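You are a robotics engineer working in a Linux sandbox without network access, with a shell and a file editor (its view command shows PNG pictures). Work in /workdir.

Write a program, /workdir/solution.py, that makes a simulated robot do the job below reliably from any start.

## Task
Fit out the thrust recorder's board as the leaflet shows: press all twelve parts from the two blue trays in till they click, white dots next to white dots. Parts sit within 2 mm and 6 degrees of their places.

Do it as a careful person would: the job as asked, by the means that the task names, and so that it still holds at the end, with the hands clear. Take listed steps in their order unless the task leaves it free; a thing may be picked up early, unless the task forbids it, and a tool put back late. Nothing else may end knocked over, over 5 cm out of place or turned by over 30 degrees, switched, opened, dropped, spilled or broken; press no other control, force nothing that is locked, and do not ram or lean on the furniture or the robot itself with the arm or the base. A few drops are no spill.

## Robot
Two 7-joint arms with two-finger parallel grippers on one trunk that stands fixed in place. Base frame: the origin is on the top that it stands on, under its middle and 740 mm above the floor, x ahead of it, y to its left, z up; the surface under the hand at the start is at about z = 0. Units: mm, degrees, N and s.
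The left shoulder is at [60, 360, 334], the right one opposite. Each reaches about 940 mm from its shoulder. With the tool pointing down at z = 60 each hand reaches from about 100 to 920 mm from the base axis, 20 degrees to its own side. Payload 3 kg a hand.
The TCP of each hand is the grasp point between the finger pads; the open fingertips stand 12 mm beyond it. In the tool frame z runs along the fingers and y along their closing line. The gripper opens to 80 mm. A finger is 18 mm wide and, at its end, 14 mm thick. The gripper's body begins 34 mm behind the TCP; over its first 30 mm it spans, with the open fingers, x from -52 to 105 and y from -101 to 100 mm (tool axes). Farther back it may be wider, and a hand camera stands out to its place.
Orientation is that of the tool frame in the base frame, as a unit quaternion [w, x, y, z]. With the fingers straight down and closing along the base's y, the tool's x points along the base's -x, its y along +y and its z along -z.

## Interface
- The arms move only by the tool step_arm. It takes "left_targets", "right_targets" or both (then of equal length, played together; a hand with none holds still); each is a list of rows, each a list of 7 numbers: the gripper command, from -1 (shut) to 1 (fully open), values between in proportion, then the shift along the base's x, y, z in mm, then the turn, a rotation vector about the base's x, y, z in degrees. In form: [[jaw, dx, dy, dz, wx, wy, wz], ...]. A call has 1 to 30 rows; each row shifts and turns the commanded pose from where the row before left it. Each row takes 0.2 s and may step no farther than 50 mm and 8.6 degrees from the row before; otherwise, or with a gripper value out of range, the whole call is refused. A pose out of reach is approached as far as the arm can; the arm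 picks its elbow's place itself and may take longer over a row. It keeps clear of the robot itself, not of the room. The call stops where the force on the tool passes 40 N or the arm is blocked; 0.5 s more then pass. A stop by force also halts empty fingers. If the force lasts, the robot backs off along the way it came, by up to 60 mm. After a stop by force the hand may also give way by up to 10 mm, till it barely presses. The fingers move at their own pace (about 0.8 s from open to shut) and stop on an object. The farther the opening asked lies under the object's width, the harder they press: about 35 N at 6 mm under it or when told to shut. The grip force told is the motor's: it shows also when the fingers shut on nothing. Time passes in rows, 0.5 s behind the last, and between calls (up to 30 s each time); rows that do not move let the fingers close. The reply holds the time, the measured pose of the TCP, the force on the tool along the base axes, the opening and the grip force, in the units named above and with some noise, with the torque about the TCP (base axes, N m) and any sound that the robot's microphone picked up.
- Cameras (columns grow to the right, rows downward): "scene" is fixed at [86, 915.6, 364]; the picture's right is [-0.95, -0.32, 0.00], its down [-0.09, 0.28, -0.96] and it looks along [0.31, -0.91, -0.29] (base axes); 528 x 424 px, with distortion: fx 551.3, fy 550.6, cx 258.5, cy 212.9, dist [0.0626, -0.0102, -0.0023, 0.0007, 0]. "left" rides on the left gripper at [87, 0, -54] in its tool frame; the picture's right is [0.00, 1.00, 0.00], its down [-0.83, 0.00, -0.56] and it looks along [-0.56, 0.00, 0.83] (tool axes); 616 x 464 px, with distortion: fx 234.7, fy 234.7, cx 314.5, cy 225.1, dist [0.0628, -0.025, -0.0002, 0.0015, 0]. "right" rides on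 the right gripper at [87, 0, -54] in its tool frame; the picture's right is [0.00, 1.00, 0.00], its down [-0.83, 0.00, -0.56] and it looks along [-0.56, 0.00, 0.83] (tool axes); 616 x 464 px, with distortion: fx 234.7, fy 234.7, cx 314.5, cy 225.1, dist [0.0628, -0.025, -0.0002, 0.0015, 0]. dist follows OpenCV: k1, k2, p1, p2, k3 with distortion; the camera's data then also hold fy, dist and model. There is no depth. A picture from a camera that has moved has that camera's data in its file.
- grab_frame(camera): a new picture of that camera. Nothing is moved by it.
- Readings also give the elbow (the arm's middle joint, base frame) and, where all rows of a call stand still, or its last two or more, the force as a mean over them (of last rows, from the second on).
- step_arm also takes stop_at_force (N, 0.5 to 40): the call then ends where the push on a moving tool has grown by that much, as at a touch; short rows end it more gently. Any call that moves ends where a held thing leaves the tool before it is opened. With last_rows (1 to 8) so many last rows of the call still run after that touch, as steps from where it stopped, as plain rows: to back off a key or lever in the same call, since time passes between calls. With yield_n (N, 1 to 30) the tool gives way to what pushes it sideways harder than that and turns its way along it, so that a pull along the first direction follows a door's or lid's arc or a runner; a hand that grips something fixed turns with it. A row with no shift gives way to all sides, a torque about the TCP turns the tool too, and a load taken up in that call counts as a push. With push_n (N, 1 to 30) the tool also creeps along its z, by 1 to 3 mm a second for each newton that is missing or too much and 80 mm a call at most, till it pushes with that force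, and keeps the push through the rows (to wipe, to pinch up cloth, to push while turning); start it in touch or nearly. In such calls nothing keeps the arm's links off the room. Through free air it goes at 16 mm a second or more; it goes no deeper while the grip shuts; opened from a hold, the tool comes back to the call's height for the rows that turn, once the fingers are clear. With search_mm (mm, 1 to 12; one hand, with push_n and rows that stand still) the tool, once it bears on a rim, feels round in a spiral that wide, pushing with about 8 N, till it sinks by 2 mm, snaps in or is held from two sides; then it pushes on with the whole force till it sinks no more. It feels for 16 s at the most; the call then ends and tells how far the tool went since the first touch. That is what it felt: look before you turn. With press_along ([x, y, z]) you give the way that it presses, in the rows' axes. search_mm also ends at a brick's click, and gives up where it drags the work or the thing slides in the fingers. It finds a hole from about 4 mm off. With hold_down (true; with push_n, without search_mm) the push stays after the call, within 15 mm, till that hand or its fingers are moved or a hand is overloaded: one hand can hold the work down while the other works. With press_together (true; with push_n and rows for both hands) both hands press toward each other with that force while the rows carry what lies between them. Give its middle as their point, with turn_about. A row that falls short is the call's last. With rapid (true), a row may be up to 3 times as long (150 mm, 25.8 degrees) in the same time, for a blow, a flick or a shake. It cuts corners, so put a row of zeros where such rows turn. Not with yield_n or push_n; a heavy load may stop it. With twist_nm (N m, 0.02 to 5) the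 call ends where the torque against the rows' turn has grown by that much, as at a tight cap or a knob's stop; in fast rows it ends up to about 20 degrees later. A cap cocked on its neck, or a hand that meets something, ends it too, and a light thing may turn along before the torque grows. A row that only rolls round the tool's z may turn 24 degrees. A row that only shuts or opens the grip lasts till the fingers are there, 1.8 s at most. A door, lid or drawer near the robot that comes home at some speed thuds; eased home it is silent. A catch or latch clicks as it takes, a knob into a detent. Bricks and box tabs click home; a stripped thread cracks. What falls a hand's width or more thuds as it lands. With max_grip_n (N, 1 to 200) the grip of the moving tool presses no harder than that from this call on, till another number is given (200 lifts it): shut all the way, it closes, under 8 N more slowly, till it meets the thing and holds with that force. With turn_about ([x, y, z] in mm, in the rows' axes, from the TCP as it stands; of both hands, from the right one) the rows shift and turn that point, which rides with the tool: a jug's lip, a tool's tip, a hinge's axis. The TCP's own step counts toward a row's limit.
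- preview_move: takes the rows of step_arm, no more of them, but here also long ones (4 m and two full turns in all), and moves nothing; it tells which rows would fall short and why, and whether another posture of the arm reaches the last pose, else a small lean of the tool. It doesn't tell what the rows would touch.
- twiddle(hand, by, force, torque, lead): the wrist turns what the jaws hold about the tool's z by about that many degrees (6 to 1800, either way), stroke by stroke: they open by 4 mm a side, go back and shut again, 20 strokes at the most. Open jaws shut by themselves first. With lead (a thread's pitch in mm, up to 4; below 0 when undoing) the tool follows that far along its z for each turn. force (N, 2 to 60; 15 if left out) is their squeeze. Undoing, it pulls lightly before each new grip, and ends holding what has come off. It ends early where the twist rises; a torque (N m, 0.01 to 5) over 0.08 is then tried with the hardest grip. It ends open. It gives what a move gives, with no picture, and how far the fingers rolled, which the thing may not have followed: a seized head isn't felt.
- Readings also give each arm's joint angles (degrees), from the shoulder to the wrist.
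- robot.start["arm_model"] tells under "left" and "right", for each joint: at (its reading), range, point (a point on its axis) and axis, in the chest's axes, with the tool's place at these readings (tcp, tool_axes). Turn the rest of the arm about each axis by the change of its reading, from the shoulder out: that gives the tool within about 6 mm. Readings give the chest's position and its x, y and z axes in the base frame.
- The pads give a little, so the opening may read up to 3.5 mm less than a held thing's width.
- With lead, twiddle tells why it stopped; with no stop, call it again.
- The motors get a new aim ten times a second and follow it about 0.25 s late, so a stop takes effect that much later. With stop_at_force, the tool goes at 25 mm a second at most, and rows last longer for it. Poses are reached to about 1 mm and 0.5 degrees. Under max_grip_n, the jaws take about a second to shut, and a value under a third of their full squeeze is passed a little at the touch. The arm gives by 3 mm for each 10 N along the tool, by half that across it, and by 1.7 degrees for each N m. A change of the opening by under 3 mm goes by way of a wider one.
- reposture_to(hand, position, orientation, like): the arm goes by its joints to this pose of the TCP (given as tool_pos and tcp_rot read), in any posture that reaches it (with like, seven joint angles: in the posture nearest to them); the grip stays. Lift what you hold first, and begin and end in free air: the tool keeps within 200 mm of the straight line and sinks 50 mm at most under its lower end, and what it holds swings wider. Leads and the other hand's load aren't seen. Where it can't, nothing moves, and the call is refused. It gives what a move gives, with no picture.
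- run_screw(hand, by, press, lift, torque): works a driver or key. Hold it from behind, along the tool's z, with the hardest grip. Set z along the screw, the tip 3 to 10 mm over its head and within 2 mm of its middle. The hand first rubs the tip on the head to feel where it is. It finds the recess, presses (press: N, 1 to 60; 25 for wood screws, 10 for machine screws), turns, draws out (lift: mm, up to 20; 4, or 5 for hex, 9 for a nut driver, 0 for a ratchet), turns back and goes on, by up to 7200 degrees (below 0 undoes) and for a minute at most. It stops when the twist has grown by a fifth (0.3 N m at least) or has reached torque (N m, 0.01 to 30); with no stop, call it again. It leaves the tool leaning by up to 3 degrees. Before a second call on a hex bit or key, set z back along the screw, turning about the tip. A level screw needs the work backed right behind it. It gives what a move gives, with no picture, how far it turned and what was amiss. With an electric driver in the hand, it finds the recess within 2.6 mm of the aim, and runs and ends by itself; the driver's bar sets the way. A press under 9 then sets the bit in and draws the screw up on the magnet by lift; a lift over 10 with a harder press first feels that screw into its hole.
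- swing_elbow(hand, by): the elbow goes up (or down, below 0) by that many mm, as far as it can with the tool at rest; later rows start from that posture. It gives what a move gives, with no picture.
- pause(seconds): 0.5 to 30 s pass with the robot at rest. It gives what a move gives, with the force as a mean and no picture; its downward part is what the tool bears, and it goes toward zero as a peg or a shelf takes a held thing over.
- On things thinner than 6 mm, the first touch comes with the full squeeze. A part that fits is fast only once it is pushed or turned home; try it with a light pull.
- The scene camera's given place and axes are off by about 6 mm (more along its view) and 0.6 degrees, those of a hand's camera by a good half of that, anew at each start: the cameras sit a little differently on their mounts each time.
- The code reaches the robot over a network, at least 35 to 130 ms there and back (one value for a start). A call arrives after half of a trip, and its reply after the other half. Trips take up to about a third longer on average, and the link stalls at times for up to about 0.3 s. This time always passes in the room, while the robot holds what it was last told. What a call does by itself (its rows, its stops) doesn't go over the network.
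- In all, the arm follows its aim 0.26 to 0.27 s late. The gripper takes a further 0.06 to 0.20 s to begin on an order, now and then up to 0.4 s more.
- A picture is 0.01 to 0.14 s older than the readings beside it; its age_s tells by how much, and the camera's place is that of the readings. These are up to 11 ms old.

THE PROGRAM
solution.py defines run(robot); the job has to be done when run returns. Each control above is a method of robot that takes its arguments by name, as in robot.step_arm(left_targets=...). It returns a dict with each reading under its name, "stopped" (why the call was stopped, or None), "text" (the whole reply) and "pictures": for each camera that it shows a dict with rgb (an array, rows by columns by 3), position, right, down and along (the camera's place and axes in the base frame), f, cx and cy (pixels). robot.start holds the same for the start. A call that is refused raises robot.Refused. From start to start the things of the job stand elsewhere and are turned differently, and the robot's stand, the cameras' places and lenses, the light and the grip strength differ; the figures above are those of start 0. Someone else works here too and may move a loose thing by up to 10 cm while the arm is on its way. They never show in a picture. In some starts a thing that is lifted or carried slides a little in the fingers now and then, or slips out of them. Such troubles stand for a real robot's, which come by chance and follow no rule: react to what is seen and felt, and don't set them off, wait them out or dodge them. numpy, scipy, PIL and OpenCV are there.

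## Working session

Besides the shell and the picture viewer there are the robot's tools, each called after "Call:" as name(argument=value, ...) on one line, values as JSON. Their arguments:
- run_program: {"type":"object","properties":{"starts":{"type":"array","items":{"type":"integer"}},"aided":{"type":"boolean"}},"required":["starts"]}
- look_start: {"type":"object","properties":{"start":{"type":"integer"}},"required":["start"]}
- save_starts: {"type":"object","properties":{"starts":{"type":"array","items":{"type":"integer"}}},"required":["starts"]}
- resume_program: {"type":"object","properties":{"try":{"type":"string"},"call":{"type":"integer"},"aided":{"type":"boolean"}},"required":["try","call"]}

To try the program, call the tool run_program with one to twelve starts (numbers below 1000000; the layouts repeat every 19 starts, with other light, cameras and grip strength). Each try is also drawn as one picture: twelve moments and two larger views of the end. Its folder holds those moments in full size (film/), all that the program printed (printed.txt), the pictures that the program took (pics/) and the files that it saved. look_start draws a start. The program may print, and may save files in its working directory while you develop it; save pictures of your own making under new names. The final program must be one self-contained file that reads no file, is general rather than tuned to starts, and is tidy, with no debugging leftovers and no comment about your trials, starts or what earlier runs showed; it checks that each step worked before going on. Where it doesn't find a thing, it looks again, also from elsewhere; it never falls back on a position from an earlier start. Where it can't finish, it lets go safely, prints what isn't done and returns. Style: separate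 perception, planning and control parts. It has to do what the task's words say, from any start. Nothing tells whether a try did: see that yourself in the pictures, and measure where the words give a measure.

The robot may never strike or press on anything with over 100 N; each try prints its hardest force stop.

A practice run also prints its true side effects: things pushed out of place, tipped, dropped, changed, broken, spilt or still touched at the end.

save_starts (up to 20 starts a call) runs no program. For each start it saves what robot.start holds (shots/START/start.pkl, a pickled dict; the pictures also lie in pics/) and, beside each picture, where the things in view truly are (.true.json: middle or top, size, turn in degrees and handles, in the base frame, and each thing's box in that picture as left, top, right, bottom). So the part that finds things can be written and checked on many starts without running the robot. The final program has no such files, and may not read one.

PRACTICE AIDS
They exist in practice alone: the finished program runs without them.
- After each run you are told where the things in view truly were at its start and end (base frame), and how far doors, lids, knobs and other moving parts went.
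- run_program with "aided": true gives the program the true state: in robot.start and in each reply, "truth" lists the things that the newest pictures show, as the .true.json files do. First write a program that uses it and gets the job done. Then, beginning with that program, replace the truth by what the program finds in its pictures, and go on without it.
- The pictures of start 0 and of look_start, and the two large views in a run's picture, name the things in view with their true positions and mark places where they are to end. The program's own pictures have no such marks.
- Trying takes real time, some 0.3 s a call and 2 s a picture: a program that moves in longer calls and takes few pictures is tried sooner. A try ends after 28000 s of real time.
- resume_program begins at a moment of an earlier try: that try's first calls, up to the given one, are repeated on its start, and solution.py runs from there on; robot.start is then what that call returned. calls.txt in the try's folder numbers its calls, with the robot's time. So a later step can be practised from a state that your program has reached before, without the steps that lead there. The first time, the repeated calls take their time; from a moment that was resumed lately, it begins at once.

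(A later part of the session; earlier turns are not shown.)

```bash
cd /workdir/src; cat r_arm.py s_scout.py
```

```text
# ======================================================================================================================
# Control: one arm
# ======================================================================================================================

class Setback(Exception):
    """A step did not work out; the message tells how."""


class Load:
    """A part in a hand: the hold that was taken, the part's pose in the tool's frame and the width that the jaws read."""

    def __init__(self, kind, hold, grip, width):
        self.kind, self.hold, self.grip, self.width = kind, hold, grip, width
        self.origins = []  # the tool's pose where the part lay, if this hand has picked it up


def rows_along(start, way, jaw, pace=45., turn=8.):
    """Rows of step_arm that lead through the poses."""
    rows = []
    for pose in way:
        twist = start.twist_to(pose)
        count = int(np.ceil(max(norm(twist[:3]) / pace, norm(twist[3:]) / turn, 1)))
        rows += [[jaw, *map(float, twist / count)]] * count
        start = pose
    return rows


class Arm:
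    """One arm with its hand and its camera. Every move is laid out from where the hand is measured to be."""

    EMPTY_WIDTH = 1.5

    def __init__(self, robot, name, readings):
        self.robot, self.name, self.readings = robot, name, readings
        self.opening, self.load = FULL_OPENING, None
        self.table_z, self.clicks = 0., 0
        self.eye = self.pose.inv() @ camera_of(robot.start['pictures'][name])
        chest = Pose(readings['chest position'], np.transpose(readings['chest axes']))
        self.linkage = Linkage(robot.start['arm_model'][name], chest)

    def reading(self, what):
        return self.readings[f'{self.name}_{what}']

    @property
    def pose(self):
        return Pose(self.reading('tool_pos'), Rotation.from_quat(np.roll(self.reading('tcp_rot'), -1)).as_matrix())

    @property
    def posture(self):
        return np.array(self.reading('joint angles'), float)

    @property
    def width(self):
        return float(self.reading('gripper_width'))

    @property
    def force(self):
        return np.array(self.reading('ft_force'), float)

    @property
    def jaw(self):
        return float(np.clip(2 * self.opening / FULL_OPENING - 1, -1, 1))

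    @property
    def body(self):
        """The boxes of the hand and of what it holds, in the tool's frame."""
        boxes = hand_boxes(round(self.width))
        return boxes + Boxes.between(*self.load.kind.shape.bounds).at(self.load.grip) if self.load else boxes

    @property
    def boxes(self):
        """The boxes of the whole arm where it is."""
        points = self.linkage.frames(self.posture)[0][0]
        return self.body.at(self.pose) + Boxes.rod(*points[1:3], 70) + Boxes.rod(*points[3:5], 70)

    def still(self, count):
        return [[self.jaw, 0, 0, 0, 0, 0, 0]] * count

    def play(self, rows, **options):
        """Runs the rows; gives the reason if they were stopped."""
        for begin in range(0, len(rows), 30):
            self.heed(self.robot.step_arm(**{f'{self.name}_targets': rows[begin:begin + 30]}, **options))
            if self.readings['stopped']:
                return self.readings['stopped']
        return None

    def heed(self, reply):
        """Takes in the reply to a move: listens for a click, and makes sure that what was held still is."""
        self.readings.update(reply)
        self.clicks += any(line.startswith('heard') and 'snap' in line for line in reply['text'].splitlines())
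        load = self.load
        if load and self.width < self.EMPTY_WIDTH:
            self.load = None
            raise Setback(f'the {load.kind.name} slipped out of the {self.name} hand')
        if load and abs(self.width - load.width) > 3:
            load.width = self.width
            raise Setback(f'the {load.kind.name} has turned in the {self.name} hand')

    def step(self, shift, rest=2):
        """Shifts the aim of the hand, whether or not the hand can follow it."""
        return self.play([[self.jaw, *map(float, shift), 0, 0, 0]] + self.still(rest))

    def follow(self, way, pace=45., rest=1):
        """Moves through free air. What the arm had given under a load is made up in a second move."""
        stopped = self.play(rows_along(self.pose, way, self.jaw, pace) + self.still(rest))
        if not stopped and 3 < norm(way[-1].p - self.pose.p) < 15:
            self.play(rows_along(self.pose, way[-1:], self.jaw, pace) + self.still(rest))
        self.check_arrival(way[-1])

    def swing(self, posture):
        """Goes by the joints to a posture; tells whether the robot took that on."""
        pose = self.linkage.tools(posture)[0]
        turn = np.roll(Rotation.from_matrix(pose.R).as_quat(), 1)
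        try:
            self.heed(self.robot.reposture_to(hand=self.name, position=pose.p.tolist(), orientation=turn.tolist(),
                                              like=posture.tolist()))
        except self.robot.Refused:
            return False
        self.check_arrival(pose)
        return True

    def check_arrival(self, pose):
        stopped, miss = self.readings['stopped'], self.pose.twist_to(pose)
        if stopped or norm(miss[:3]) > 5 or norm(miss[3:]) > 4:
            raise Setback(f'the {self.name} hand did not get where it was sent ({stopped or "out of reach"})')

    def try_gliding(self, ways, onward=()):
        """Follows the first of the ways that the robot finds open, and open on from there; tells whether one was."""
        for way in ways:
            rows = rows_along(self.pose, [*way, *onward], self.jaw, 1e4, 1e4)
            if 'every row' in self.robot.preview_move(**{f'{self.name}_targets': rows})['text']:
                self.follow(way, 30. if self.load else 45., 2)
                return True
        return False

    def settle(self, pose, back, within=.5):
        """Comes exactly to a pose. The joints stick a little, so each correction comes in anew from `back`."""
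        self.follow([pose.shifted(back), pose], 15.)
        for _ in range(4):
            miss = self.pose.twist_to(pose)
            if norm(np.cross(miss[:3], unit(back))) < within and norm(miss[:3]) < 1.2 and norm(miss[3:]) < .6:
                break
            self.follow([pose.shifted(back), pose.shifted(back), pose.shifted(back / 2), pose])

    def feel(self, shift, force):
        """Moves slowly by the shift, or till it meets that force; tells whether it met it."""
        return bool(self.play(rows_along(self.pose, [self.pose.shifted(shift)], self.jaw, 3.), stop_at_force=force))

    def ease_in(self, pose, direction, distance, force):
        """Lines up short of a pose and feels its way there along a direction. Gives how far short it was stopped."""
        self.settle(pose.shifted(-distance * direction), -5 * direction)
        for _ in range(2):
            left = (pose.p - self.pose.p) @ direction
            if left > .5 and self.feel(left * direction, force):
                self.step(-.4 * direction)
                break
        return (pose.p - self.pose.p) @ direction

    def set_opening(self, opening):
        if opening != self.opening:
            self.opening = opening
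            self.play(self.still(2))

    def grip(self, kind, pose, hold):
        """Shuts the fingers on a part. They centre it and square it up, but leave it where it is along their pads."""
        self.set_opening(0)
        self.play(self.still(2))
        if not max(hold.least_width - 3.5, self.EMPTY_WIDTH) < self.width < hold.width + 1.5:
            self.set_opening(max(hold.opening, self.width + 4))
            raise Setback(f'the {self.name} hand did not get a proper hold of the {kind.name}')
        grip = hold.tool.inv()
        off = (self.pose.inv() @ pose).p - grip.p
        self.load = Load(kind, hold, grip.shifted(off * [1, 0, 1]), self.width)

    def release(self, wider=0):
        hold, self.load = self.load.hold, None
        self.set_opening(max(hold.letting_go, self.width + 4) + wider)

    def leave(self):
        self.follow(approach(self.pose), 14., 2)

    def press(self, goal, entry, step, limit):
        """Pushes down in small steps till something clicks or resists, and eases off.

        `goal` is the tool's pose with the part home, `entry` how far above that the part meets its socket. Tells
        whether it clicked and how far above the goal the tool ended.
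        """
        self.settle(goal.shifted((entry + 3) * Z), 4 * Z, .35)
        aim, clicks = self.pose.p[2], self.clicks
        while self.clicks == clicks and aim > goal.p[2] - 14:
            stopped, aim = self.step(-step * Z), aim - step
            if stopped or self.force[2] > (min(limit, 11) if self.pose.p[2] > goal.p[2] + entry else limit):
                break
        if self.clicks > clicks and limit > 10:
            self.step(-step * Z)
            aim -= step
        height = self.pose.p[2] - goal.p[2]
        self.step(.8 * max(self.pose.p[2] - aim, 0) * Z)
        return self.clicks > clicks, height

    def is_held_down(self):
        """Pulls up lightly, and tells whether the held part resists."""
        self.step(3.5 * Z, 3)
        resists = self.force[2] < -4
        if resists:
            self.step(-3 * Z)
        return resists

    def look(self):
        """A new view from the hand's camera, placed by the tool's own reading, with the hand itself masked out."""
        view = View(self.robot.grab_frame(camera=self.name)['pictures'][self.name], self.name, self.pose, self.eye)
        return view.without(Shape(finger_solids(self.width) + HAND_SOLIDS[:1]), view.tool)


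# ======================================================================================================================
# Control: two arms in one room
# ======================================================================================================================

class Hands:
    """Moves the hands about the scene. While one works, the other waits high up at its side."""

    def __init__(self, robot, scene):
        readings = dict(robot.start)
        self.arms = {hand: Arm(robot, hand, readings) for hand in SHOULDERS}
        self.scene, self.active = scene, 'left'

    def navigator(self, arm):
        other = self.arms[other_hand(arm.name)].boxes
        return Navigator(arm.name, arm.linkage, arm.body, self.scene.obstacles() + other, self.scene.bulky + other)

    def reaches(self, hand, goal, *onward):
        """Whether an arm has a posture for a pose and for gliding on from there, once the other arm is out of its way."""
        navigator = Navigator(hand, self.arms[hand].linkage, HAND_BOXES, self.scene.obstacles(), self.scene.bulky)
        return bool(navigator.entries(goal, onward, Navigator.HEIGHTS[0]))

    def try_hop(self, arm, goal, *onward, room=0.):
        """As try_travel, for a goal so near that the hand can glide there."""
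        navigator = self.navigator(arm)
        return (arm.body.at(goal).gap(navigator.obstacles) > room
                and arm.try_gliding(navigator.short_ways(arm.posture, arm.pose, goal, onward), onward))

    def try_travel(self, arm, goal, *onward, room=0.):
        """Takes a hand to a pose that leaves it so much room and from which it can glide on; tells whether it did."""
        navigator = self.navigator(arm)
        if arm.body.at(goal).gap(navigator.obstacles) <= room:
            return False
        if self.try_hop(arm, goal, *onward):
            return True
        for height in Navigator.HEIGHTS:
            for entry in navigator.entries(goal, onward, height):
                arm.try_gliding(navigator.exits(arm.posture, arm.pose, height))
                postures = navigator.swings(arm.posture, entry)
                if postures and all(arm.swing(posture) for posture in postures):
                    return arm.try_gliding([[goal]], onward)
        return False

    def park(self, arm):
        goals = parking_poses(arm.name)
        if min(norm(goal.p - arm.pose.p) for goal in goals) > 40 and not any(self.try_travel(arm, goal) for goal in goals):
            raise Setback(f'the {arm.name} hand finds no way aside')

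    def park_both(self):
        for arm in sorted(self.arms.values(), key=lambda arm: side_of(arm.name) * arm.pose.p[1]):
            self.park(arm)

    def rise(self):
        """Takes both hands straight up from where they start, and aside."""
        for arm in self.arms.values():
            self.scene.note_room(arm.pose.p[1] - 135, arm.pose.p[1] + 135)
            arm.follow([arm.pose.at_height(max(arm.pose.p[2], 400))])
        self.park_both()

    def engage(self, hand):
        """Makes room for a hand; gives its arm."""
        self.park(self.arms[other_hand(hand)])
        self.active = hand
        if self.scene.board:
            self.scene.board = self.scene.board.at_height(self.arms[hand].table_z)
        return self.arms[hand]


# ======================================================================================================================
# Control: looking about
# ======================================================================================================================

class Scout:
    """Takes the cameras to where they are needed and keeps the scene up to date."""

    SURE_LIKENESS, LEAST_LIKENESS = .32, .2

    def __init__(self, hands, scene):
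        self.hands, self.scene, self.surveys = hands, scene, 0

    def view_from(self, hand, poses):
        """A view from the first of the poses that the hand can get to, in a list; an empty one if it gets to none."""
        for pose in poses:
            if self.hands.reaches(hand, pose) and self.hands.try_travel(self.hands.engage(hand), pose, room=4.):
                return [self.hands.arms[hand].look()]
        return []

    def views_from_above(self, places):
        """Views from above places (y, x): first by the hand that is at work, then by the other; each from the middle out."""
        side = side_of(self.hands.active)
        return [view for y, x in sorted(places, key=lambda place: (side * place[0] <= 0, abs(place[0])))
                for view in self.view_from('left' if y > 0 else 'right', overhead_poses(y, x))]

    def plain(self, view):
        return in_plain_light(view, view.outline(BOARD_BASE, self.scene.board))

    def look_at(self, place, misfit, hands):
        """A close view of a place, from the direction with the least misfit that one of the hands can manage; or None."""
        tools = {hand: self.hands.arms[hand].pose for hand in hands}
        liked = min(hands, key=lambda hand: easiest_strain(hand, place) + .5 * (hand != self.hands.active))
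        for hand, pose in itertools.islice(close_poses(self.scene, tools, place, misfit, liked), 60):
            for view in self.view_from(hand, [pose]):
                return self.plain(view)
        return None

    def spot_board(self, views):
        """Searches views from above for the board; tells whether one shows it clearly."""
        likeness, board = max((search_board(view, self.scene.seated) for view in views), key=first, default=(0, None))
        if likeness > (self.LEAST_LIKENESS + self.SURE_LIKENESS) / 2:
            self.scene.board = board
        return likeness > self.SURE_LIKENESS

    def get_bearings(self):
        """Finds the board and the leaflet, and by the board each camera's true place on its hand."""
        views = []
        for ys in ((80, -80), (-200, 200), (0, 320)):
            views += self.views_from_above([(y, 390) for y in ys])
            if self.spot_board(views):
                break
        if self.scene.board is None:
            raise Setback('the board is nowhere to be seen')
        self.scene.note_leaflet(Overview(views, self.scene.board), np.array([15, 28, 15]))
        self.scene.note_room(self.scene.board.p[1] - 600, self.scene.board.p[1] + 600)
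        for hand in (self.hands.active, other_hand(self.hands.active)):
            self.calibrate(hand)

    def calibrate(self, hand):
        arm = self.hands.arms[hand]
        for _ in range(3):
            views = [view for poses in calibration_poses(hand, self.scene.board) for view in self.view_from(hand, poses)]
            table_z = self.feel_table_height(arm)
            if len(views) >= 3 and abs(table_z) < 3:
                eye, board, misfit = calibrate(views, arm.eye, self.scene.board.at_height(table_z))
                if misfit < 2:
                    arm.eye, arm.table_z, self.scene.board = eye, board.p[2], board
                    return
            self.spot_board(self.view_from(hand, overhead_poses(self.scene.board.p[1])))
        raise Setback(f'the views of the {hand} camera do not agree')

    def feel_table_height(self, arm):
        """The table's height as this arm has it, by a light touch on the empty socket in the middle of the board."""
        socket = min(SOCKETS, key=lambda socket: norm(socket.seat.p))
        arm.set_opening(0)
        for tool in pushing_tools(self.scene, socket, arm.name, SOCKET_Z):
            if self.hands.try_travel(arm, *way_down(tool)):
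                arm.follow(approach(tool)[:1], 15.)
                arm.feel(-22 * Z, 3.)
                arm.play(arm.still(2))
                height = arm.pose.p[2] - FINGER_REACH - SOCKET_Z
                arm.leave()
                return height
        return 0.

    def survey(self):
        """Looks the whole table over."""
        views = self.views_from_above(survey_places(self.scene.board.p[1], self.surveys))
        self.surveys += 1
        if len(views) < 3:
            raise Setback('the table cannot be surveyed')
        near = sorted(views, key=lambda view: norm(view.camera.p - self.scene.board.p))[:2]
        if not (self.follow_board(near[0]) or self.spot_board(near)):
            self.spot_board(views)
        self.scene.note_all(Overview(views, self.scene.board))

    def follow_board(self, view):
        """Refines the board's pose by a view; tells whether the view shows it about where it was."""
        likeness, board = track_board(view, self.scene.board, self.scene.seated)
        is_there = likeness > (self.LEAST_LIKENESS if norm(self.scene.board.twist_to(board)) < 3 else self.SURE_LIKENESS)
        if is_there:
            table_z = self.hands.arms[view.hand].table_z
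            self.scene.board = fit_board(view, board.at_height(table_z), self.scene.seated)[0]
        return is_there

    def find(self, kind):
        """A loose part of a kind, looked at closely. If none is where the survey had one, the table is surveyed anew."""
        for is_fresh in (False, True):
            if is_fresh:
                self.survey()
            for part in sorted(self.scene.parts, key=lambda part: (part.pose is None, not part.is_likely)):
                if kind in part.kinds and part in self.scene.parts and not part.views:
                    self.examine(part)
                if part.views and part.kind is kind:
                    self.examine_round(part)
                    if part in self.scene.parts:
                        return part
        raise Setback(f'no {kind.name} is to be seen')

    def examine_round(self, part):
        """Looks closely at whatever lies so near a part that the fingers could meet it."""
        for other in list(self.scene.parts):
            if other in self.scene.parts and other.pose is None and other.is_likely and other.boxes().gap(part.boxes(), 30) < 25:
                self.examine(other)

    def examine(self, part):
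        """Finds what a part is and how it lies, and the same for its neighbours. If nothing is there, it is struck off."""
        scene, hands, place = self.scene, list(SHOULDERS), part.place
        taken, views, finding = [], [], None
        while len(taken) < (4 if finding else 2) and len(views) < (2 if finding and finding.margin > .03 else 3):
            view = self.look_at(place, new_angle_on(place, finding, taken), hands)
            if view is None:
                break
            taken, hands = taken + [view], [view.hand]
            better = recognise(part.kinds, views + [view], place, scene.floor_at(place), scene.known(part), 7 if finding else 10)
            if better:
                views, finding, place = views + [view], better, better.pose(better.kind.shape.middle)
        if len(views) < 2:
            scene.parts.remove(part)
            return
        scene.note_part(part, finding, views)
        for other in list(scene.parts):
            if other in scene.parts and other.pose is None and other.is_likely and norm(other.place - part.place) < 70:
                finding = recognise(other.kinds, views, other.place, scene.floor_at(other.place), scene.known())
                if finding:
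                    scene.note_part(other, finding, [])

    def confirm(self, part, arm):
        """Makes sure, from just above a part, that it is still there; and finds its pose as this arm has it."""
        views = [view for view in part.views if view.hand == arm.name] + [self.plain(arm.look())]
        pose, strength = refit(part.kind, views, part.pose, self.scene.known(part), [2, 2, .3, .1, .1, 2])
        if strength < .5 or norm(pose.p - part.pose.p) > 5:
            part.forget()
            raise Setback(f'the {part.kind.name} is no longer where it was')
        part.identify(part.kind, pose, views)

    def check_grip(self, arm):
        """Finds how the held part sits in the hand now. Gives the view, without the part."""
        view, load = arm.look(), arm.load
        load.grip = fit_grip(view.unmasked(), load.kind, load.grip)
        return view.without(load.kind.shape, view.tool @ load.grip)

    def views_of_offered(self, arm, tool):
        """Takes a hand to just short of a pose at which it can take a part from the other. Gives two views on the way."""
        if self.hands.try_travel(arm, tool @ STAND_OFF, tool @ LOOK_CLOSE):
            self.hands.try_hop(arm, tool @ LOOK_ASKANCE, room=3.)
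            view = arm.look()
            if self.hands.try_hop(arm, tool @ LOOK_CLOSE, room=3.):
                return [view.unmasked(), arm.look().unmasked()]
        raise Setback(f'the {arm.name} hand cannot get at what the other holds out')

    def shows_seated(self, view, socket, seat):
        pose = self.scene.board @ seat
        found, strength = refit(socket.kind, [view], pose, self.scene.known(), [2, 2, .3, .1, .1, 3])
        return strength > 0 and norm(found.p - pose.p) < 2.5 and socket.kind.turn_between(found, pose) < 8

    def sees_seated(self, arm, socket, seat):
        """Looks whether a part is in its socket; in doubt, from further sides."""
        views, place = [self.plain(arm.look())], self.scene.board(seat.p)
        while not self.shows_seated(views[-1], socket, seat):
            view = self.look_at(place, new_angle_on(place, None, views), [arm.name]) if len(views) < 3 else None
            if view is None:
                return False
            self.follow_board(view)
            views.append(view)
        return True
```

```bash
cd /workdir/src; cat t_job.py; cat ../dev/z_log.py
```

```text
# ======================================================================================================================
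# Control: the job
# ======================================================================================================================

# For each kind: how high over its seat it meets the socket, the step to press by and the most force. Under the knob
# there is a push button, so it gets the lightest touch.
PRESSES = {kind: (SHAFT_Z - kind.seat_z, .8, 6.) if kind is KNOB else (PIN_LENGTH, 1.2, 19.) for kind in KINDS}


class Fitter:
    """Fits the parts in the leaflet's order."""

    ATTEMPTS = 14
    HOVER_Z = 46.
    AIM_OFFSETS = (((0, 0), (0, 0)), ((0, 0), (1.5, 0), (-1.5, 0)), ((0, 0), (0, 1.2), (0, -1.2)))

    def __init__(self, robot):
        self.robot, self.scene = robot, Scene()
        self.hands = Hands(robot, self.scene)
        self.scout = Scout(self.hands, self.scene)
        self.failed_tools, self.misses = [], 0

    def work(self):
        self.hands.rise()
        self.scout.get_bearings()
        self.scout.survey()
        for socket in SOCKETS:
            self.fit(socket)
        self.hands.park_both()

    def fit(self, socket):
        must_recover, self.misses = False, 0
        for _ in range(self.ATTEMPTS):
            try:
                if must_recover:
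                    self.make_safe()
                    self.scout.survey()
                    must_recover = False
                self.advance(socket)
            except (Setback, self.robot.Refused) as setback:
                print(f'{socket.label}: {setback}')
                must_recover = True
            if socket in self.scene.seated:
                return
        raise Setback(f'giving up on {socket.label}')

    def advance(self, socket):
        """Seats a part, or else brings it a step nearer to that."""
        part = self.scout.find(socket.kind)
        is_upright = upper_side(part.kind, part.pose)[2] > .7
        main = self.try_directly if is_upright else self.try_by_handover
        for _ in range(2):
            if main(part, socket) or self.try_moving(part) or self.try_dragging(part):
                return
            self.failed_tools.clear()
            self.hands.park_both()
        raise Setback(f'there is no way to take the {part.kind.name}')

    def can_reach(self, hand, tool, *later):
        """Whether a hand has not yet failed at a pose, and can come down to it and to the later poses."""
        gaps = [tool.twist_to(other) for name, other in self.failed_tools if name == hand]
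        return (all(norm(gap[:3]) > 2.5 or norm(gap[3:]) > 10 for gap in gaps)
                and all(self.hands.reaches(hand, *way_down(pose)) for pose in (tool, *later)))

    def get_above(self, hand, tool, opening):
        """Takes a hand, open so far, to just short of a pose; tells whether there was a way."""
        arm = self.hands.engage(hand)
        arm.set_opening(opening)
        self.failed_tools.append((hand, tool))
        return self.hands.try_travel(arm, *way_down(tool))

    def try_directly(self, part, socket):
        for hand, hold, end in direct_plans(self.scene, part, socket, self.hands.active):
            tool = part.pose @ hold.tool
            if self.can_reach(hand, tool, end) and self.get_above(hand, tool, hold.opening):
                self.seat(self.pick(hand, part, hold), socket)
                return True
        return False

    def try_by_handover(self, part, socket):
        for hand, giver, taker, meeting, ends in handover_plans(self.scene, part, socket):
            other, tool = self.hands.arms[other_hand(hand)], part.pose @ giver.tool
            if (self.can_reach(hand, tool) and all(self.can_reach(other.name, end) for end in ends)
                    and self.hands.reaches(hand, meeting @ giver.tool, meeting @ giver.tool @ BACK_OFF)
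                    and self.hands.reaches(other.name, meeting @ taker.tool @ STAND_OFF, meeting @ taker.tool)
                    and self.get_above(hand, tool, giver.opening)):
                self.hand_over(self.pick(hand, part, giver), other, taker, meeting)
                if seat_choices(self.scene, socket, other.name, other.load.grip, taker.letting_go):
                    self.seat(other, socket)
                else:
                    self.put_down(other)
                return True
        return False

    def try_moving(self, part):
        for hand, hold in move_plans(self.scene, part):
            tool = part.pose @ hold.tool
            rests = itertools.islice(resting_tools(self.scene, hand, tool, part.kind, hold.tool.inv(), hold), 0, 8, 2)
            if (self.can_reach(hand, tool) and any(self.can_reach(hand, rest) for rest in rests)
                    and self.get_above(hand, tool, hold.opening)):
                self.put_down(self.pick(hand, part, hold))
                return True
        return False

    def try_dragging(self, part):
        for hand, tool, shift in drag_plans(self.scene, part):
            if self.can_reach(hand, tool) and self.get_above(hand, tool, 0):
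                self.drag(self.hands.arms[hand], part, part.pose.inv() @ tool, shift)
                self.scout.survey()
                return True
        return False

    def pick(self, hand, part, hold):
        """Takes the part that the hand is above. If a finger lands on something, it comes in a little to one side."""
        arm = self.hands.arms[hand]
        for aside in (0, 1.3, -1.3):
            self.scout.confirm(part, arm)
            if arm.ease_in(part.pose @ hold.tool @ Pose(aside * Y), -Z, 12., 5.) < 2:
                arm.grip(part.kind, part.pose, hold)
                arm.load.origins.append(arm.pose)
                self.scene.parts.remove(part)
                self.failed_tools.pop()
                arm.leave()
                return arm
            arm.follow(approach(part.pose @ hold.tool), 14., 2)
        raise Setback(f'the fingers met something above the {part.kind.name}')

    def drag(self, arm, part, touch, shift):
        """Sets the shut fingertips on the part that the hand is above, at a pose in its frame, and draws it along."""
        self.scout.confirm(part, arm)
        arm.ease_in((part.pose @ touch).shifted(-3 * Z), -Z, 12., 3.)
        arm.step(-2 * Z)
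        arm.feel(shift, 14.)
        arm.leave()

    def hand_over(self, one, other, taker, meeting):
        """One hand holds its part up at the meeting pose, and the other takes it by the top."""
        tool = meeting @ one.load.grip.inv()
        if not self.hands.try_travel(one, tool, tool @ BACK_OFF):
            raise Setback(f'the {one.name} hand cannot hold the {one.load.kind.name} out')
        givers_view = self.scout.check_grip(one).unmasked()
        kind, pose = one.load.kind, one.pose @ one.load.grip
        other.set_opening(taker.opening + 2)
        views = self.scout.views_of_offered(other, pose @ taker.tool)
        pose, facing, dot = fit_offered(kind, givers_view, views, pose)
        if kind.key == 360 and dot < 250:
            raise Setback(f'the {kind.name} does not show its dot to the {other.name} hand')
        tool = pose @ taker.tool
        if other.ease_in(tool, tool.R[:, 2], 8., 3.) > 2.5:
            raise Setback(f'the {other.name} hand met something before the {kind.name}')
        other.grip(kind, pose, taker)
        other.load.grip = other.load.grip @ facing
        one.release(8)
        one.follow([one.pose @ BACK_OFF], 15.)
        other.play(other.still(1))
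        self.hands.engage(other.name)

    def hover(self, arm, socket):
        """Brings the held part over its socket. Gives the seat, in the board's frame, that it is lined up with."""
        scene, load = self.scene, arm.load
        for _, seat in seat_choices(scene, socket, arm.name, load.grip, load.hold.letting_go, arm.pose)[:6]:
            goal = scene.board @ seat
            if self.hands.try_travel(arm, goal.at_height(self.HOVER_Z) @ load.grip.inv(), goal @ load.grip.inv()):
                return seat
        raise Setback(f'the {load.kind.name} cannot be brought to its socket as it is held')

    def line_up(self, arm, socket):
        """Hovers till one view shows both the part and the board where they are taken to be. Gives the seat."""
        for _ in range(5):
            seat = self.hover(arm, socket)
            planned = self.scene.board @ seat @ arm.load.grip.inv()
            if not self.scout.follow_board(self.scout.check_grip(arm)):
                self.scout.spot_board(self.scout.view_from(arm.name, overhead_poses(self.scene.board.p[1])))
                continue
            change = planned.twist_to(self.scene.board @ seat @ arm.load.grip.inv())
            if norm(change[:3]) < 3 and norm(change[3:]) < 3:
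                return seat
        raise Setback(f'the {socket.kind.name} could not be lined up with its socket')

    def seat(self, arm, socket):
        """Presses the held part home. If it misses, it is lined up anew; after a new grip also a little to one side."""
        kind = socket.kind
        for along, across in self.AIM_OFFSETS[self.misses % len(self.AIM_OFFSETS)]:
            seat = self.line_up(arm, socket)
            goal = self.scene.board @ seat @ arm.load.grip.inv()
            clicked, _ = arm.press(goal.shifted(rot(Z * yaw_of(goal)) @ [along, across, 0]), *PRESSES[kind])
            if clicked or arm.is_held_down():
                arm.release()
                arm.leave()
                self.check_seated(arm, socket, seat, clicked)
                self.scene.seated.append(socket)
                return
            arm.follow([arm.pose.at_height(goal.p[2] + self.HOVER_Z - kind.seat_z)], 8.)
        self.misses += 1
        raise Setback(f'the {kind.name} does not go in as it is held')

    def check_seated(self, arm, socket, seat, clicked):
        """A part counts as home by two of three signs: it clicked, it is seen there, it is felt at the right height."""
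        is_seen = self.scout.sees_seated(arm, socket, seat)
        if not (clicked and is_seen):
            clicked_now, height = self.push_home(arm, socket)
            if (clicked or clicked_now) + is_seen + (abs(height) < 1) < 2:
                raise Setback(f'the {socket.kind.name} has not stayed in its socket')

    def push_home(self, arm, socket):
        """Presses on the part in a socket with the shut fingertips. Tells whether it clicked and how high it stands."""
        kind = socket.kind
        arm.set_opening(0)
        for tool in pushing_tools(self.scene, socket, arm.name, kind.seat_z + kind.height_in_the_middle):
            if self.hands.try_travel(arm, *way_down(tool)):
                outcome = arm.press(tool, *PRESSES[kind])
                arm.leave()
                return outcome
        return False, np.inf

    def put_down(self, arm):
        """Lowers the held part till it touches the table or a tray, at a place with room round it, and lets it go."""
        self.hands.engage(arm.name)
        load = arm.load
        goals = resting_tools(self.scene, arm.name, arm.pose, load.kind, load.grip, load.hold)
        if not any(self.hands.try_travel(arm, *way_down(goal)) for goal in itertools.chain(goals, load.origins)):
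            raise Setback(f'there is no room to put the {load.kind.name} down')
        self.scout.check_grip(arm)
        arm.follow([arm.pose.shifted(-26 * unit(Z - arm.pose.R[:, 2]))], 15.)
        arm.feel(-24 * Z, 3.)
        self.scene.parts.insert(0, Part((load.kind,), (arm.pose @ load.grip)(load.kind.shape.middle)))
        arm.release(2)
        arm.leave()

    def make_safe(self):
        """Draws the hands back from whatever they are at, puts down what they hold and parks them."""
        arms = sorted(self.hands.arms.values(), key=lambda arm: arm.load is not None)
        for arm, other in zip(arms, arms[::-1]):
            if arm.body.at(arm.pose).gap(other.body.at(other.pose), 40.) < 40:
                arm.follow([arm.pose @ Pose(-90 * Z)], 15.)
            elif arm.body.at(arm.pose).bottom() < self.HOVER_Z - 8:
                arm.leave()
        for arm in arms:
            if arm.load:
                self.put_down(arm)
        self.hands.park_both()

    def give_up(self):
        for _ in range(3):
            try:
                self.make_safe()
                return
            except (Setback, self.robot.Refused) as setback:
                print(f'while letting go: {setback}')


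def run(robot):
    fitter = Fitter(robot)
    try:
        fitter.work()
    except (Setback, robot.Refused) as setback:
        print(setback)
        fitter.give_up()
    left = [socket.label for socket in SOCKETS if socket not in fitter.scene.seated]
    print(f'not done: {", ".join(left)}' if left else 'all twelve parts are in')


# ---- development only ----
import pickle, time, traceback, os, sys
np.set_printoptions(precision=2,suppress=True,linewidth=200)
REPLAY=globals().get('REPLAY')
LOG=sys.stdout if REPLAY else open('log.txt','w')
class Spy:
    def __init__(s,robot):
        s.r=robot; s.start=robot.start; s.Refused=robot.Refused; s.n=0; s.truth=[]; s.rec=None if REPLAY else open('rec.pkl','wb'); s.t=0; s.note('start',{},robot.start)
    def note(s,name,k,r):
        if isinstance(r,dict):
            s.truth=r.get('truth') or s.truth; s.t=r.get('t',s.t)
            r={**r,'pictures':{c:{**p,'rgb':cv2.imencode('.png',p['rgb'])[1]} for c,p in r.get('pictures',{}).items() if name in('start','grab_frame')}} if s.rec else r
        if s.rec: pickle.dump((name,k,r),s.rec); s.rec.flush()
    def __getattr__(s,n):
        def f(**k):
            s.n+=1
            try: r=getattr(s.r,n)(**k)
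            except s.Refused as e: s.note(n,k,str(e)); log('   REFUSED',n,str(e)[:150]); raise
            s.note(n,k,r)
            if n=='preview_move':
                if 'every row' not in r['text']: log('   pv',r['text'].split()[0],r['text'].split('(row')[-1].replace('(1 is at the shoulder)','').replace(' reaches the last pose','').split('; it does')[0][:110])
            else:
                if r.get('stopped'): log('   stop',str(r['stopped']).replace('the force on the tool changed by as much as was asked','TOUCH').split('; the commanded')[0][11:170])
                for l in r['text'].split('\n'):
                    if l.startswith('heard'): log('  ',l)
            return r
        return f
def log(*a): print('%4d'%SPY.n,*a,file=LOG,flush=True)
def P(p): return '%s y%.0f t%.0f'%(p.p.round(1),yaw_of(p),angle_between(-p.R[:,2],Z))
def truth_near(kind,pose,R=np.eye(3)):
    c=pose(kind.shape.middle); T=[t for t in SPY.truth if t['name'].split()[-1] in kind.name or t['name'].split()[1] in kind.name]
    T=[t for t in T if norm(c-t['centre'])<25]
    if not T: return ''
    t=min(T,key=lambda t:norm(c-t['centre'])); return 'TRUE d%s dyaw %.0f tilt %s'%(((c-t['centre'])@R).round(1),wrap(heading(pose.R[:,0])-t['yaw']),t['tilt'])
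def after(owner,name,tell,before=None):
    old=owner[name] if isinstance(owner,dict) else getattr(owner,name)
    def new(*a,**k):
        t=time.process_time(); b=before(*a,**k) if before else None
        try: r=old(*a,**k)
        except Setback as e:
            if not hasattr(e,'told'): e.told=1; log('!!! SETBACK in',name,e)
            raise
        s=tell(r,b,*a,**k) if tell else None; t=time.process_time()-t
        if s: log(name,s,'(%.0fs)'%t if t>4 else '')
        return r
    if isinstance(owner,dict): owner[name]=new
    else: setattr(owner,name,new)
G=globals()
after(G,'search_board',lambda r,b,*a:'%.2f %s %.0f'%(r[0],r[1].p.round(),heading(r[1].R[:,0])))
after(G,'calibrate',lambda r,b,v,*a:'%d views %s %s board %s %.1f misfit %.2f'%(len(v),r[0].p,rotvec(r[0].R),r[1].p,heading(r[1].R[:,0]),r[2]))
after(G,'recognise',lambda r,b,k,v,pl,*a:'%dv '%len(v)+('None %s %s'%(k[0].name,pl.round()) if r is None else '%s %s y%.0f up%s low%.1f s%.1f m%.2f %s'%(r.kind.name,r.pose(r.kind.shape.middle).round(1),heading(r.pose.R[:,0]),r.pose.R[2].round(1),lowest(r.kind,r.pose),r.strength,r.margin,truth_near(r.kind,r.pose))))
after(G,'refit',lambda r,b,k,v,p,*a:'%dv %s s%.1f %s'%(len(v),p.twist_to(r[0])[[0,1,2,5]].round(1),r[1],truth_near(k,r[0])))
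after(G,'fit_grip',lambda r,b,v,k,g:'%s marks %s %s'%(g.twist_to(r).round(1),[round(sum(c.marks(k,v.tool@r@Pose(R=rot(Z*t))) for c in gather([v],(v.tool@r)(k.shape.middle),k.radius+3,()))) for t in(0,180)],truth_near(k,v.tool@r,v.tool.R)))
after(G,'fit_offered',lambda r,b,k,o,v,p:'%s facing %.0f dot %.0f %s'%(p.twist_to(r[0]).round(1),heading(r[1].R[:,0]),r[2],truth_near(k,r[0])))
_tb=track_board
def track_board(*a):
    r=_tb(*a); G['LIKE']=r[0]; return r
after(Scout,'follow_board',lambda r,b,s,*a:'%s %.2f %s'%(r,LIKE,b.twist_to(s.scene.board)[[0,1,2,5]].round(1)),lambda s,*a:s.scene.board)
after(Scene,'note_all',lambda r,b,s,o:'leaflet %s trays %s\n      '%(s.leaflet.p.round(),[t.p[:2].round().tolist() for t in s.trays])+' '.join('%s%s%s'%(p.kind.name[:4],p.place[:2].round().astype(int).tolist(),'' if p.is_likely else '?') for p in s.parts))
after(Fitter,'advance',None,lambda s,k:log('=====',k.label,'t=%.0f cpu=%.0f'%(SPY.t,time.process_time())))
after(Fitter,'pick',None,lambda s,h,p,o:log('pick',h,P(p.pose@o.tool),'in part',o.tool.p.round(1),'open',o.opening,'cost %.1f'%o.cost))
after(Fitter,'drag',None,lambda s,a,p,t,sh:log('drag',a.name,P(p.pose@t),sh))
after(Fitter,'hand_over',None,lambda s,a,b,t,m:log('hand_over',m.p,P(m@t.tool)))
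after(Fitter,'put_down',lambda r,b,s,a:str(s.scene.parts[0].place.round()))
after(Fitter,'make_safe',lambda *a:'done')
after(Scout,'feel_table_height',lambda r,b,s,a:'%.2f'%r)
after(Fitter,'push_home',lambda r,*a:str(r))
after(Arm,'is_held_down',lambda r,b,a:'%s %s'%(r,a.force))
after(Scout,'sees_seated',lambda r,*a:'' if r else 'NO')
after(Hands,'try_travel',lambda r,b,s,a,g,*x,**k:'' if r else 'NO %s %s'%(a.name,P(g)))
after(Arm,'swing',lambda r,b,a,q:'%s off %s'%(q.round(),(a.posture-q).round()) if r and abs(a.posture-q).max()>12 else '')
after(Arm,'ease_in',lambda r,b,a,p,*x:'short %.1f off %s F %s'%(r,((a.pose.p-p.p)@p.R).round(1),a.force))
after(Arm,'grip',lambda r,b,a,k,p,h:'w %.1f/%.1f F %s'%(a.width,h.width,a.force))
STEPS=[]
after(Arm,'step',lambda r,b,a,*x:STEPS.append((a.pose.p,a.force)))
after(Arm,'press',lambda r,b,a,g,*x:'%s h%.1f %s '%(*r,P(g))+' '.join('%.1f/%.0f'%(p[2]-g.p[2],f[2]) for p,f in STEPS)+' side %s F %s'%(((STEPS[-2][0]-g.p)@g.R)[:2].round(1),(STEPS[-2][1]@g.R)[:2].round()),lambda *a:STEPS.clear())
for _n in('find','get_bearings','survey','confirm'): after(Scout,_n,None)
for _n in('fit','seat','check_seated'): after(Fitter,_n,None)
_fit=Fitter.fit; Fitter.ATTEMPTS=7
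def _skip(s,k):
    try: _fit(s,k)
    except Setback: log('######## SKIPPING',k.label); s.give_up()
Fitter.fit=_skip
_run=run
def run(robot):
    global SPY
    SPY=Spy(robot)
    try: _run(SPY)
    except Exception: log(traceback.format_exc()); raise
    log('END t=%.0f cpu=%.0f'%(SPY.t,time.process_time()))
```

```bash
cd /workdir/dev; cat mock.py; cat /workdir/src/n_sight.py
```

```text
"""the whole job on a kinematic mock with true perception"""
import lib,time,traceback
from bench import *
np.set_printoptions(precision=0,suppress=True,linewidth=200)
V=os.environ.get('V')
class Mock:
    class Refused(Exception): pass
    def __init__(s,n):
        s.start=load(f'/workdir/shots/{n}/start.pkl'); st=s.start; chest=Pose(st['chest position'],np.transpose(st['chest axes']))
        s.L={h:Linkage(st['arm_model'][h],chest) for h in SHOULDERS}; s.q={h:np.array(st[f'{h}_joint angles']) for h in s.L}; s.w={h:80 for h in s.L}; s.held={h:0 for h in s.L}
        s.t=0; s.count=collections.Counter(); s.world,_=scene_of(n); s.least=99; s.awk=0; s.worst=''
    def reply(s):
        r={'stopped':None,'text':'','t':s.t}
        for h in s.L:
            p=s.L[h].tools(s.q[h])[0]; r.update({f'{h}_tool_pos':p.p,f'{h}_tcp_rot':np.roll(Rotation.from_matrix(p.R).as_quat(),1),f'{h}_joint angles':s.q[h],f'{h}_gripper_width':s.w[h],f'{h}_ft_force':np.zeros(3)})
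        return r
    def run(s,k):
        key=[x for x in k if x.endswith('targets')][0]; h=key[:-8]; L=s.L[h]; q=s.q[h]; pose=L.tools(q)[0]; ok=True; Q=[]
        for row in k[key]:
            goal=pose.nudged(np.array(row[1:]))
            for p in straight(pose,[goal],15,4):
                n,there=L.solve(q,p,3)
                if there[0] and L.play(n)[0]>0: q=n[0]
                else: ok=False
                Q.append(q)
            pose=goal
        return h,np.array(Q),ok,k[key]
    def watch(s,h,Q):
        b=s.L[h].balls(Q); y=s.world.leaflet.p[1]; room=b[...,1].min()-65-(y-750)
        s.least=min(s.least,room); s.awk=max(s.awk,s.L[h].awkwardness(Q[-1:])[0])
    def step_arm(s,**k):
        h,Q,ok,rows=s.run(k); s.q[h]=Q[-1]; s.t+=.2*len(rows)+.5; s.w[h]=max((rows[-1][0]+1)*40,s.held[h]); s.count['step']+=1; s.watch(h,Q); return s.reply()
    def preview_move(s,**k):
        s.count['pv']+=1; ok=s.run(k)[2]; s.count['pvno']+=not ok; return {'text':'every row' if ok else 'short'}
    def reposture_to(s,hand,position,orientation,like):
        s.watch(hand,np.linspace(s.q[hand],like,20)); s.t+=.8+abs(like-s.q[hand]).max()/42; s.q[hand]=np.array(like); s.count['swing']+=1; return s.reply()
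class Seen:
    def __init__(s,a): s.hand=a.name; s.camera=a.pose@a.eye
    def unmasked(s): return s
def say(*a): OUT.append(' '.join(map(str,a))); V and print(OUT[-1],flush=True)
def true_part(place,kinds): return min((p for p in M.world.parts if p.kind in kinds),key=lambda p:norm(p.place-place))
Arm.look=lambda a:(M.count.update(['look']),Seen(a))[1]
Scout.plain=lambda s,v:v; Scout.follow_board=lambda s,v:True; Scout.confirm=lambda *a:None; Scout.check_grip=lambda s,a:Seen(a); Scout.sees_seated=lambda *a:True
def spot(s,v): s.scene.board=M.world.board; return len(v)>0
Scout.spot_board=spot
def leaf(s,o,m):
    s.leaflet=M.world.leaflet; s.standing=Boxes.round(LEAFLET,m).at(s.leaflet@LEAFLET_LEAN)+Boxes.between([LEAFLET_DEPTH+15,-2000,0],[600,2000,2000]).at(s.leaflet)
def all_(s,o):
    w=M.world; s.standing,s.small,s.trays=w.standing,w.small,w.trays; s.note_room(*w.free_span); s.parts=[Part((p.kind,),p.place) for p in w.parts]
    if len(o)<8: say('survey',len(o))
Scene.note_leaflet=leaf; Scene.note_all=all_; lib.Overview=lambda v,b:v
def cal(v,e,b):
    if len(v)<6: say('calib',len(v))
    return e,M.world.board,1
lib.calibrate=cal
def rec(kinds,views,place,*a): p=true_part(place,kinds); return Finding(p.kind,p.pose,4,.3)
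lib.recognise=rec; lib.fit_offered=lambda k,g,v,p:(p,Pose(),999)
_fh=Scout.feel_table_height; Scout.feel_table_height=lambda s,a:0*_fh(s,a)
_grip=Arm.grip
def grip(a,kind,pose,hold):
    M.held[a.name]=hold.width-1; _grip(a,kind,pose,hold)
    if pose.p[2]<60: M.world.parts.remove(true_part(pose.p,(kind,)))
Arm.grip=grip
_rel=Arm.release
def rel(a,w=0):
    l=a.load; M.held[a.name]=0; _rel(a,w)
    if w==2:
        p=a.pose@l.grip; p=p.shifted(Z*(M.world.floor_at(p.p)-lowest(l.kind,p))); part=Part((l.kind,),p.p); part.identify(l.kind,p,[]); M.world.parts.append(part); say('moved',l.kind.name[:4],a.name[0],'t%.0f'%angle_between(-a.pose.R[:,2],Z))
Arm.release=rel
def press(a,goal,*x): a.follow([goal]); return True,0
Arm.press=press
_drag=Fitter.drag
def drag(s,arm,part,touch,shift):
    _drag(s,arm,part,touch,shift); p=true_part(part.place,part.kinds); p.identify(p.kind,p.pose.shifted(shift*.9),[]); say('drag',p.kind.name[:4],p.place[:2],arm.name[0],'t%.0f'%angle_between(-(part.pose@touch).R[:,2],Z))
Fitter.drag=drag
_tt=Hands.try_travel
def tt(s,a,g,*x,**k):
    r=_tt(s,a,g,*x,**k); M.count['no']+=not r
    if V and not r: print('   no',a.name,g.p,sys._getframe(1).f_code.co_name,sys._getframe(2).f_code.co_name)
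    return r
Hands.try_travel=tt
lib.print=say; Fitter.ATTEMPTS=6
_fit=Fitter.fit
def fit(s,k):
    try: _fit(s,k)
    except Setback as e: say('SKIP',k.label); s.give_up()
Fitter.fit=fit
for n in map(int,sys.argv[1:]):
    M=Mock(n); OUT=[]; t=time.process_time()
    try: lib.run(M)
    except Exception: traceback.print_exc()
    print(n,'t%.0f cpu%.0f'%(M.t,time.process_time()-t),' '.join(f'{k}{v}' for k,v in M.count.items()),'wall%.0f awk%.1f'%(M.least,M.awk),'|',' | '.join(f'{k} x{v}' if v>1 else k for k,v in collections.Counter(OUT).items())[:500],flush=True)


# ======================================================================================================================
# Planning: where to look from
# ======================================================================================================================

EYE_PLACE, EYE_SLANT = np.array([87., 0, -54]), 34.

# Between the hands, in their own axes: where the taker starts, the two poses that it looks from, and the giver's retreat.
STAND_OFF, LOOK_ASKANCE, LOOK_CLOSE, BACK_OFF = (Pose([x, 0, -z]) for x, z in ((0, 110), (-45, 70), (0, 22), (0, 70)))


def vantage(target, yaw, tilt, slant, distance, aside=0.):
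    """The tool's pose from which its camera sees a target from that distance, and that far from straight above."""
    turn = hand_turn(yaw, tilt)
    return Pose(target - distance * hand_turn(yaw, slant) @ rot(X * aside)[:, 2] - turn @ EYE_PLACE, turn)


def overhead_poses(y, x=390.):
    """Poses for a look straight down from high above, the best first."""
    return [vantage(np.array([x - back, y, 0]), 0, -EYE_SLANT, 0, 340) for back in (0, 40, 80)]


def survey_places(middle, count):
    """The places (y, x) to survey the table from: a row across it and two near the robot; not the same each time."""
    shift = (0, 35, -35)[count % 3]
    row = [(middle + offset + shift, 390 - abs(shift)) for offset in (-410, -240, -70, 70, 240, 410)]
    return row + [(y + shift / 2, 240.) for y in (-150, 150)]


def parking_poses(hand):
    """Where a hand waits, high up at its own side; the best first."""
    return [Pose([x, 350 * side_of(hand), z], DOWN) for x, z in ((350, 660), (400, 570), (430, 470))]


def calibration_poses(hand, board):
    """For each of several quite different views of the board, the poses that would do, the best first."""
    ahead = bearing(hand, board.p) / 3
    wishes = ((0, -32, 0, 50), (0, 8, 0, -50), (-75, -15, 0, 0), (-35, -30, -40, -40), (35, 0, -20, 40), (75, -15, 0, 0))
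    return [[vantage(board.p + [x, y, DECK_Z], ahead + yaw * share, tilt, tilt + EYE_SLANT - 4, distance)
             for distance, share in ((155, 1), (185, 1), (185, .6), (230, .6))] for yaw, tilt, x, y in wishes]


def new_angle_on(place, finding, views):
    """A measure of misfit for the direction of a look: first from above, then unlike the others and at the part's top."""
    top = finding.pose.R[:, 2] if finding else Z

    def misfit(direction):
        if not views:
            return angle_between(direction, Z)
        nearest = min(angle_between(direction, view.camera.p - place) for view in views)
        return 1.5 * max(0, 38 - nearest) + (abs(top[2]) < .7) * max(0, angle_between(direction, top) - 55)

    return misfit


def close_poses(scene, tools, target, misfit, liked):
    """Hands and poses for a close look at a place, the best first.

    `tools` has each hand's present pose, `misfit` tells by how many degrees a direction to look from is off the wish.
    """
    choices = []
    for yaw, tilt, dip, aside, distance in itertools.product(range(-180, 180, 30), (12, 0, -20, -35, -50), (4, -12, -30),
                                                             (0, 25, -25), (130, 170, 220)):
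        pose = vantage(target, yaw, tilt, tilt + EYE_SLANT + dip, distance, aside)
        direction = pose(EYE_PLACE) - target
        if angle_between(direction, Z) < 52:
            cost = misfit(direction) / 7 + (distance - 130) / 25 + (abs(dip) + abs(aside)) / 30 + abs(tilt + 10) / 40
            for hand, tool in tools.items():
                swing = abs(wrist_turn(hand, pose) - wrist_turn(hand, tool))
                choices.append((cost + strain(hand, pose) + swing / 120 + 3 * (hand != liked), hand, pose))
    obstacles, seen = scene.obstacles(), collections.Counter()
    for cost, hand, pose in sorted(choices, key=first):
        body, eye, turn = hand_boxes(FULL_OPENING).at(pose), pose(EYE_PLACE), (hand, *pose.R.round(2).flat)
        if (np.isfinite(cost) and seen[turn] < 2 and body.bottom() > 30 and body.gap(obstacles) > 6
                and Boxes.rod(eye, target + 20 * unit(eye - target)).gap(scene.bulky) > 0):
            seen[turn] += 1
            yield hand, pose
```

```bash
cd /workdir/dev; export OMP_NUM_THREADS=1; (V=1 timeout 500 python3 mock.py 3 > a.log 2>&1 &) ; V=1 timeout 500 python3 mock.py 9 > b.log 2>&1; sleep 5; tail -n 30 a.log | cut -c1-200; echo ------; tail -n 50 b.log | cut -c1-200
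```

```text
moved fuse r t33
   no right [177. -41.  60.] get_above try_directly
POWER: the right hand did not get where it was sent (out of reach)
POWER: no terminal plug is to be seen
POWER: no terminal plug is to be seen
POWER: no terminal plug is to be seen
POWER: no terminal plug is to be seen
POWER: no terminal plug is to be seen
SKIP POWER
not done: POWER
3 t845 cpu64 step384 swing187 pv238 pvno1 no1 look132 wall99 awk7.9 | moved fuse r t33 | POWER: the right hand did not get where it was sent (out of reach) | POWER: no terminal plug is to be seen x5 |
------
FUSE: no fuse is to be seen
FUSE: no fuse is to be seen
FUSE: no fuse is to be seen
FUSE: no fuse is to be seen
FUSE: no fuse is to be seen
FUSE: no fuse is to be seen
SKIP FUSE
   no right [167. -28.  60.] get_above try_directly
CLOCK: there is no way to take the clock module
CLOCK: there is no way to take the clock module
CLOCK: there is no way to take the clock module
CLOCK: there is no way to take the clock module
CLOCK: there is no way to take the clock module
CLOCK: there is no way to take the clock module
SKIP CLOCK
BUZZER: no buzzer is to be seen
BUZZER: no buzzer is to be seen
BUZZER: no buzzer is to be seen
BUZZER: no buzzer is to be seen
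BUZZER: no buzzer is to be seen
BUZZER: no buzzer is to be seen
SKIP BUZZER
   no right [190. -66.  55.] <genexpr> put_down
   no right [190. -66.  55.] <genexpr> put_down
moved term r t0
POWER: the left hand did not get where it was sent (out of reach)
not done: FUSE, CLOCK, BUZZER
9 t1277 cpu133 step538 swing366 pv423 pvno3 no3 look283 wall99 awk6.6 | FUSE: no fuse is to be seen x6 | SKIP FUSE | CLOCK: there is no way to take the clock module x6 | SKIP CLOCK | BUZZER: no buzzer
```

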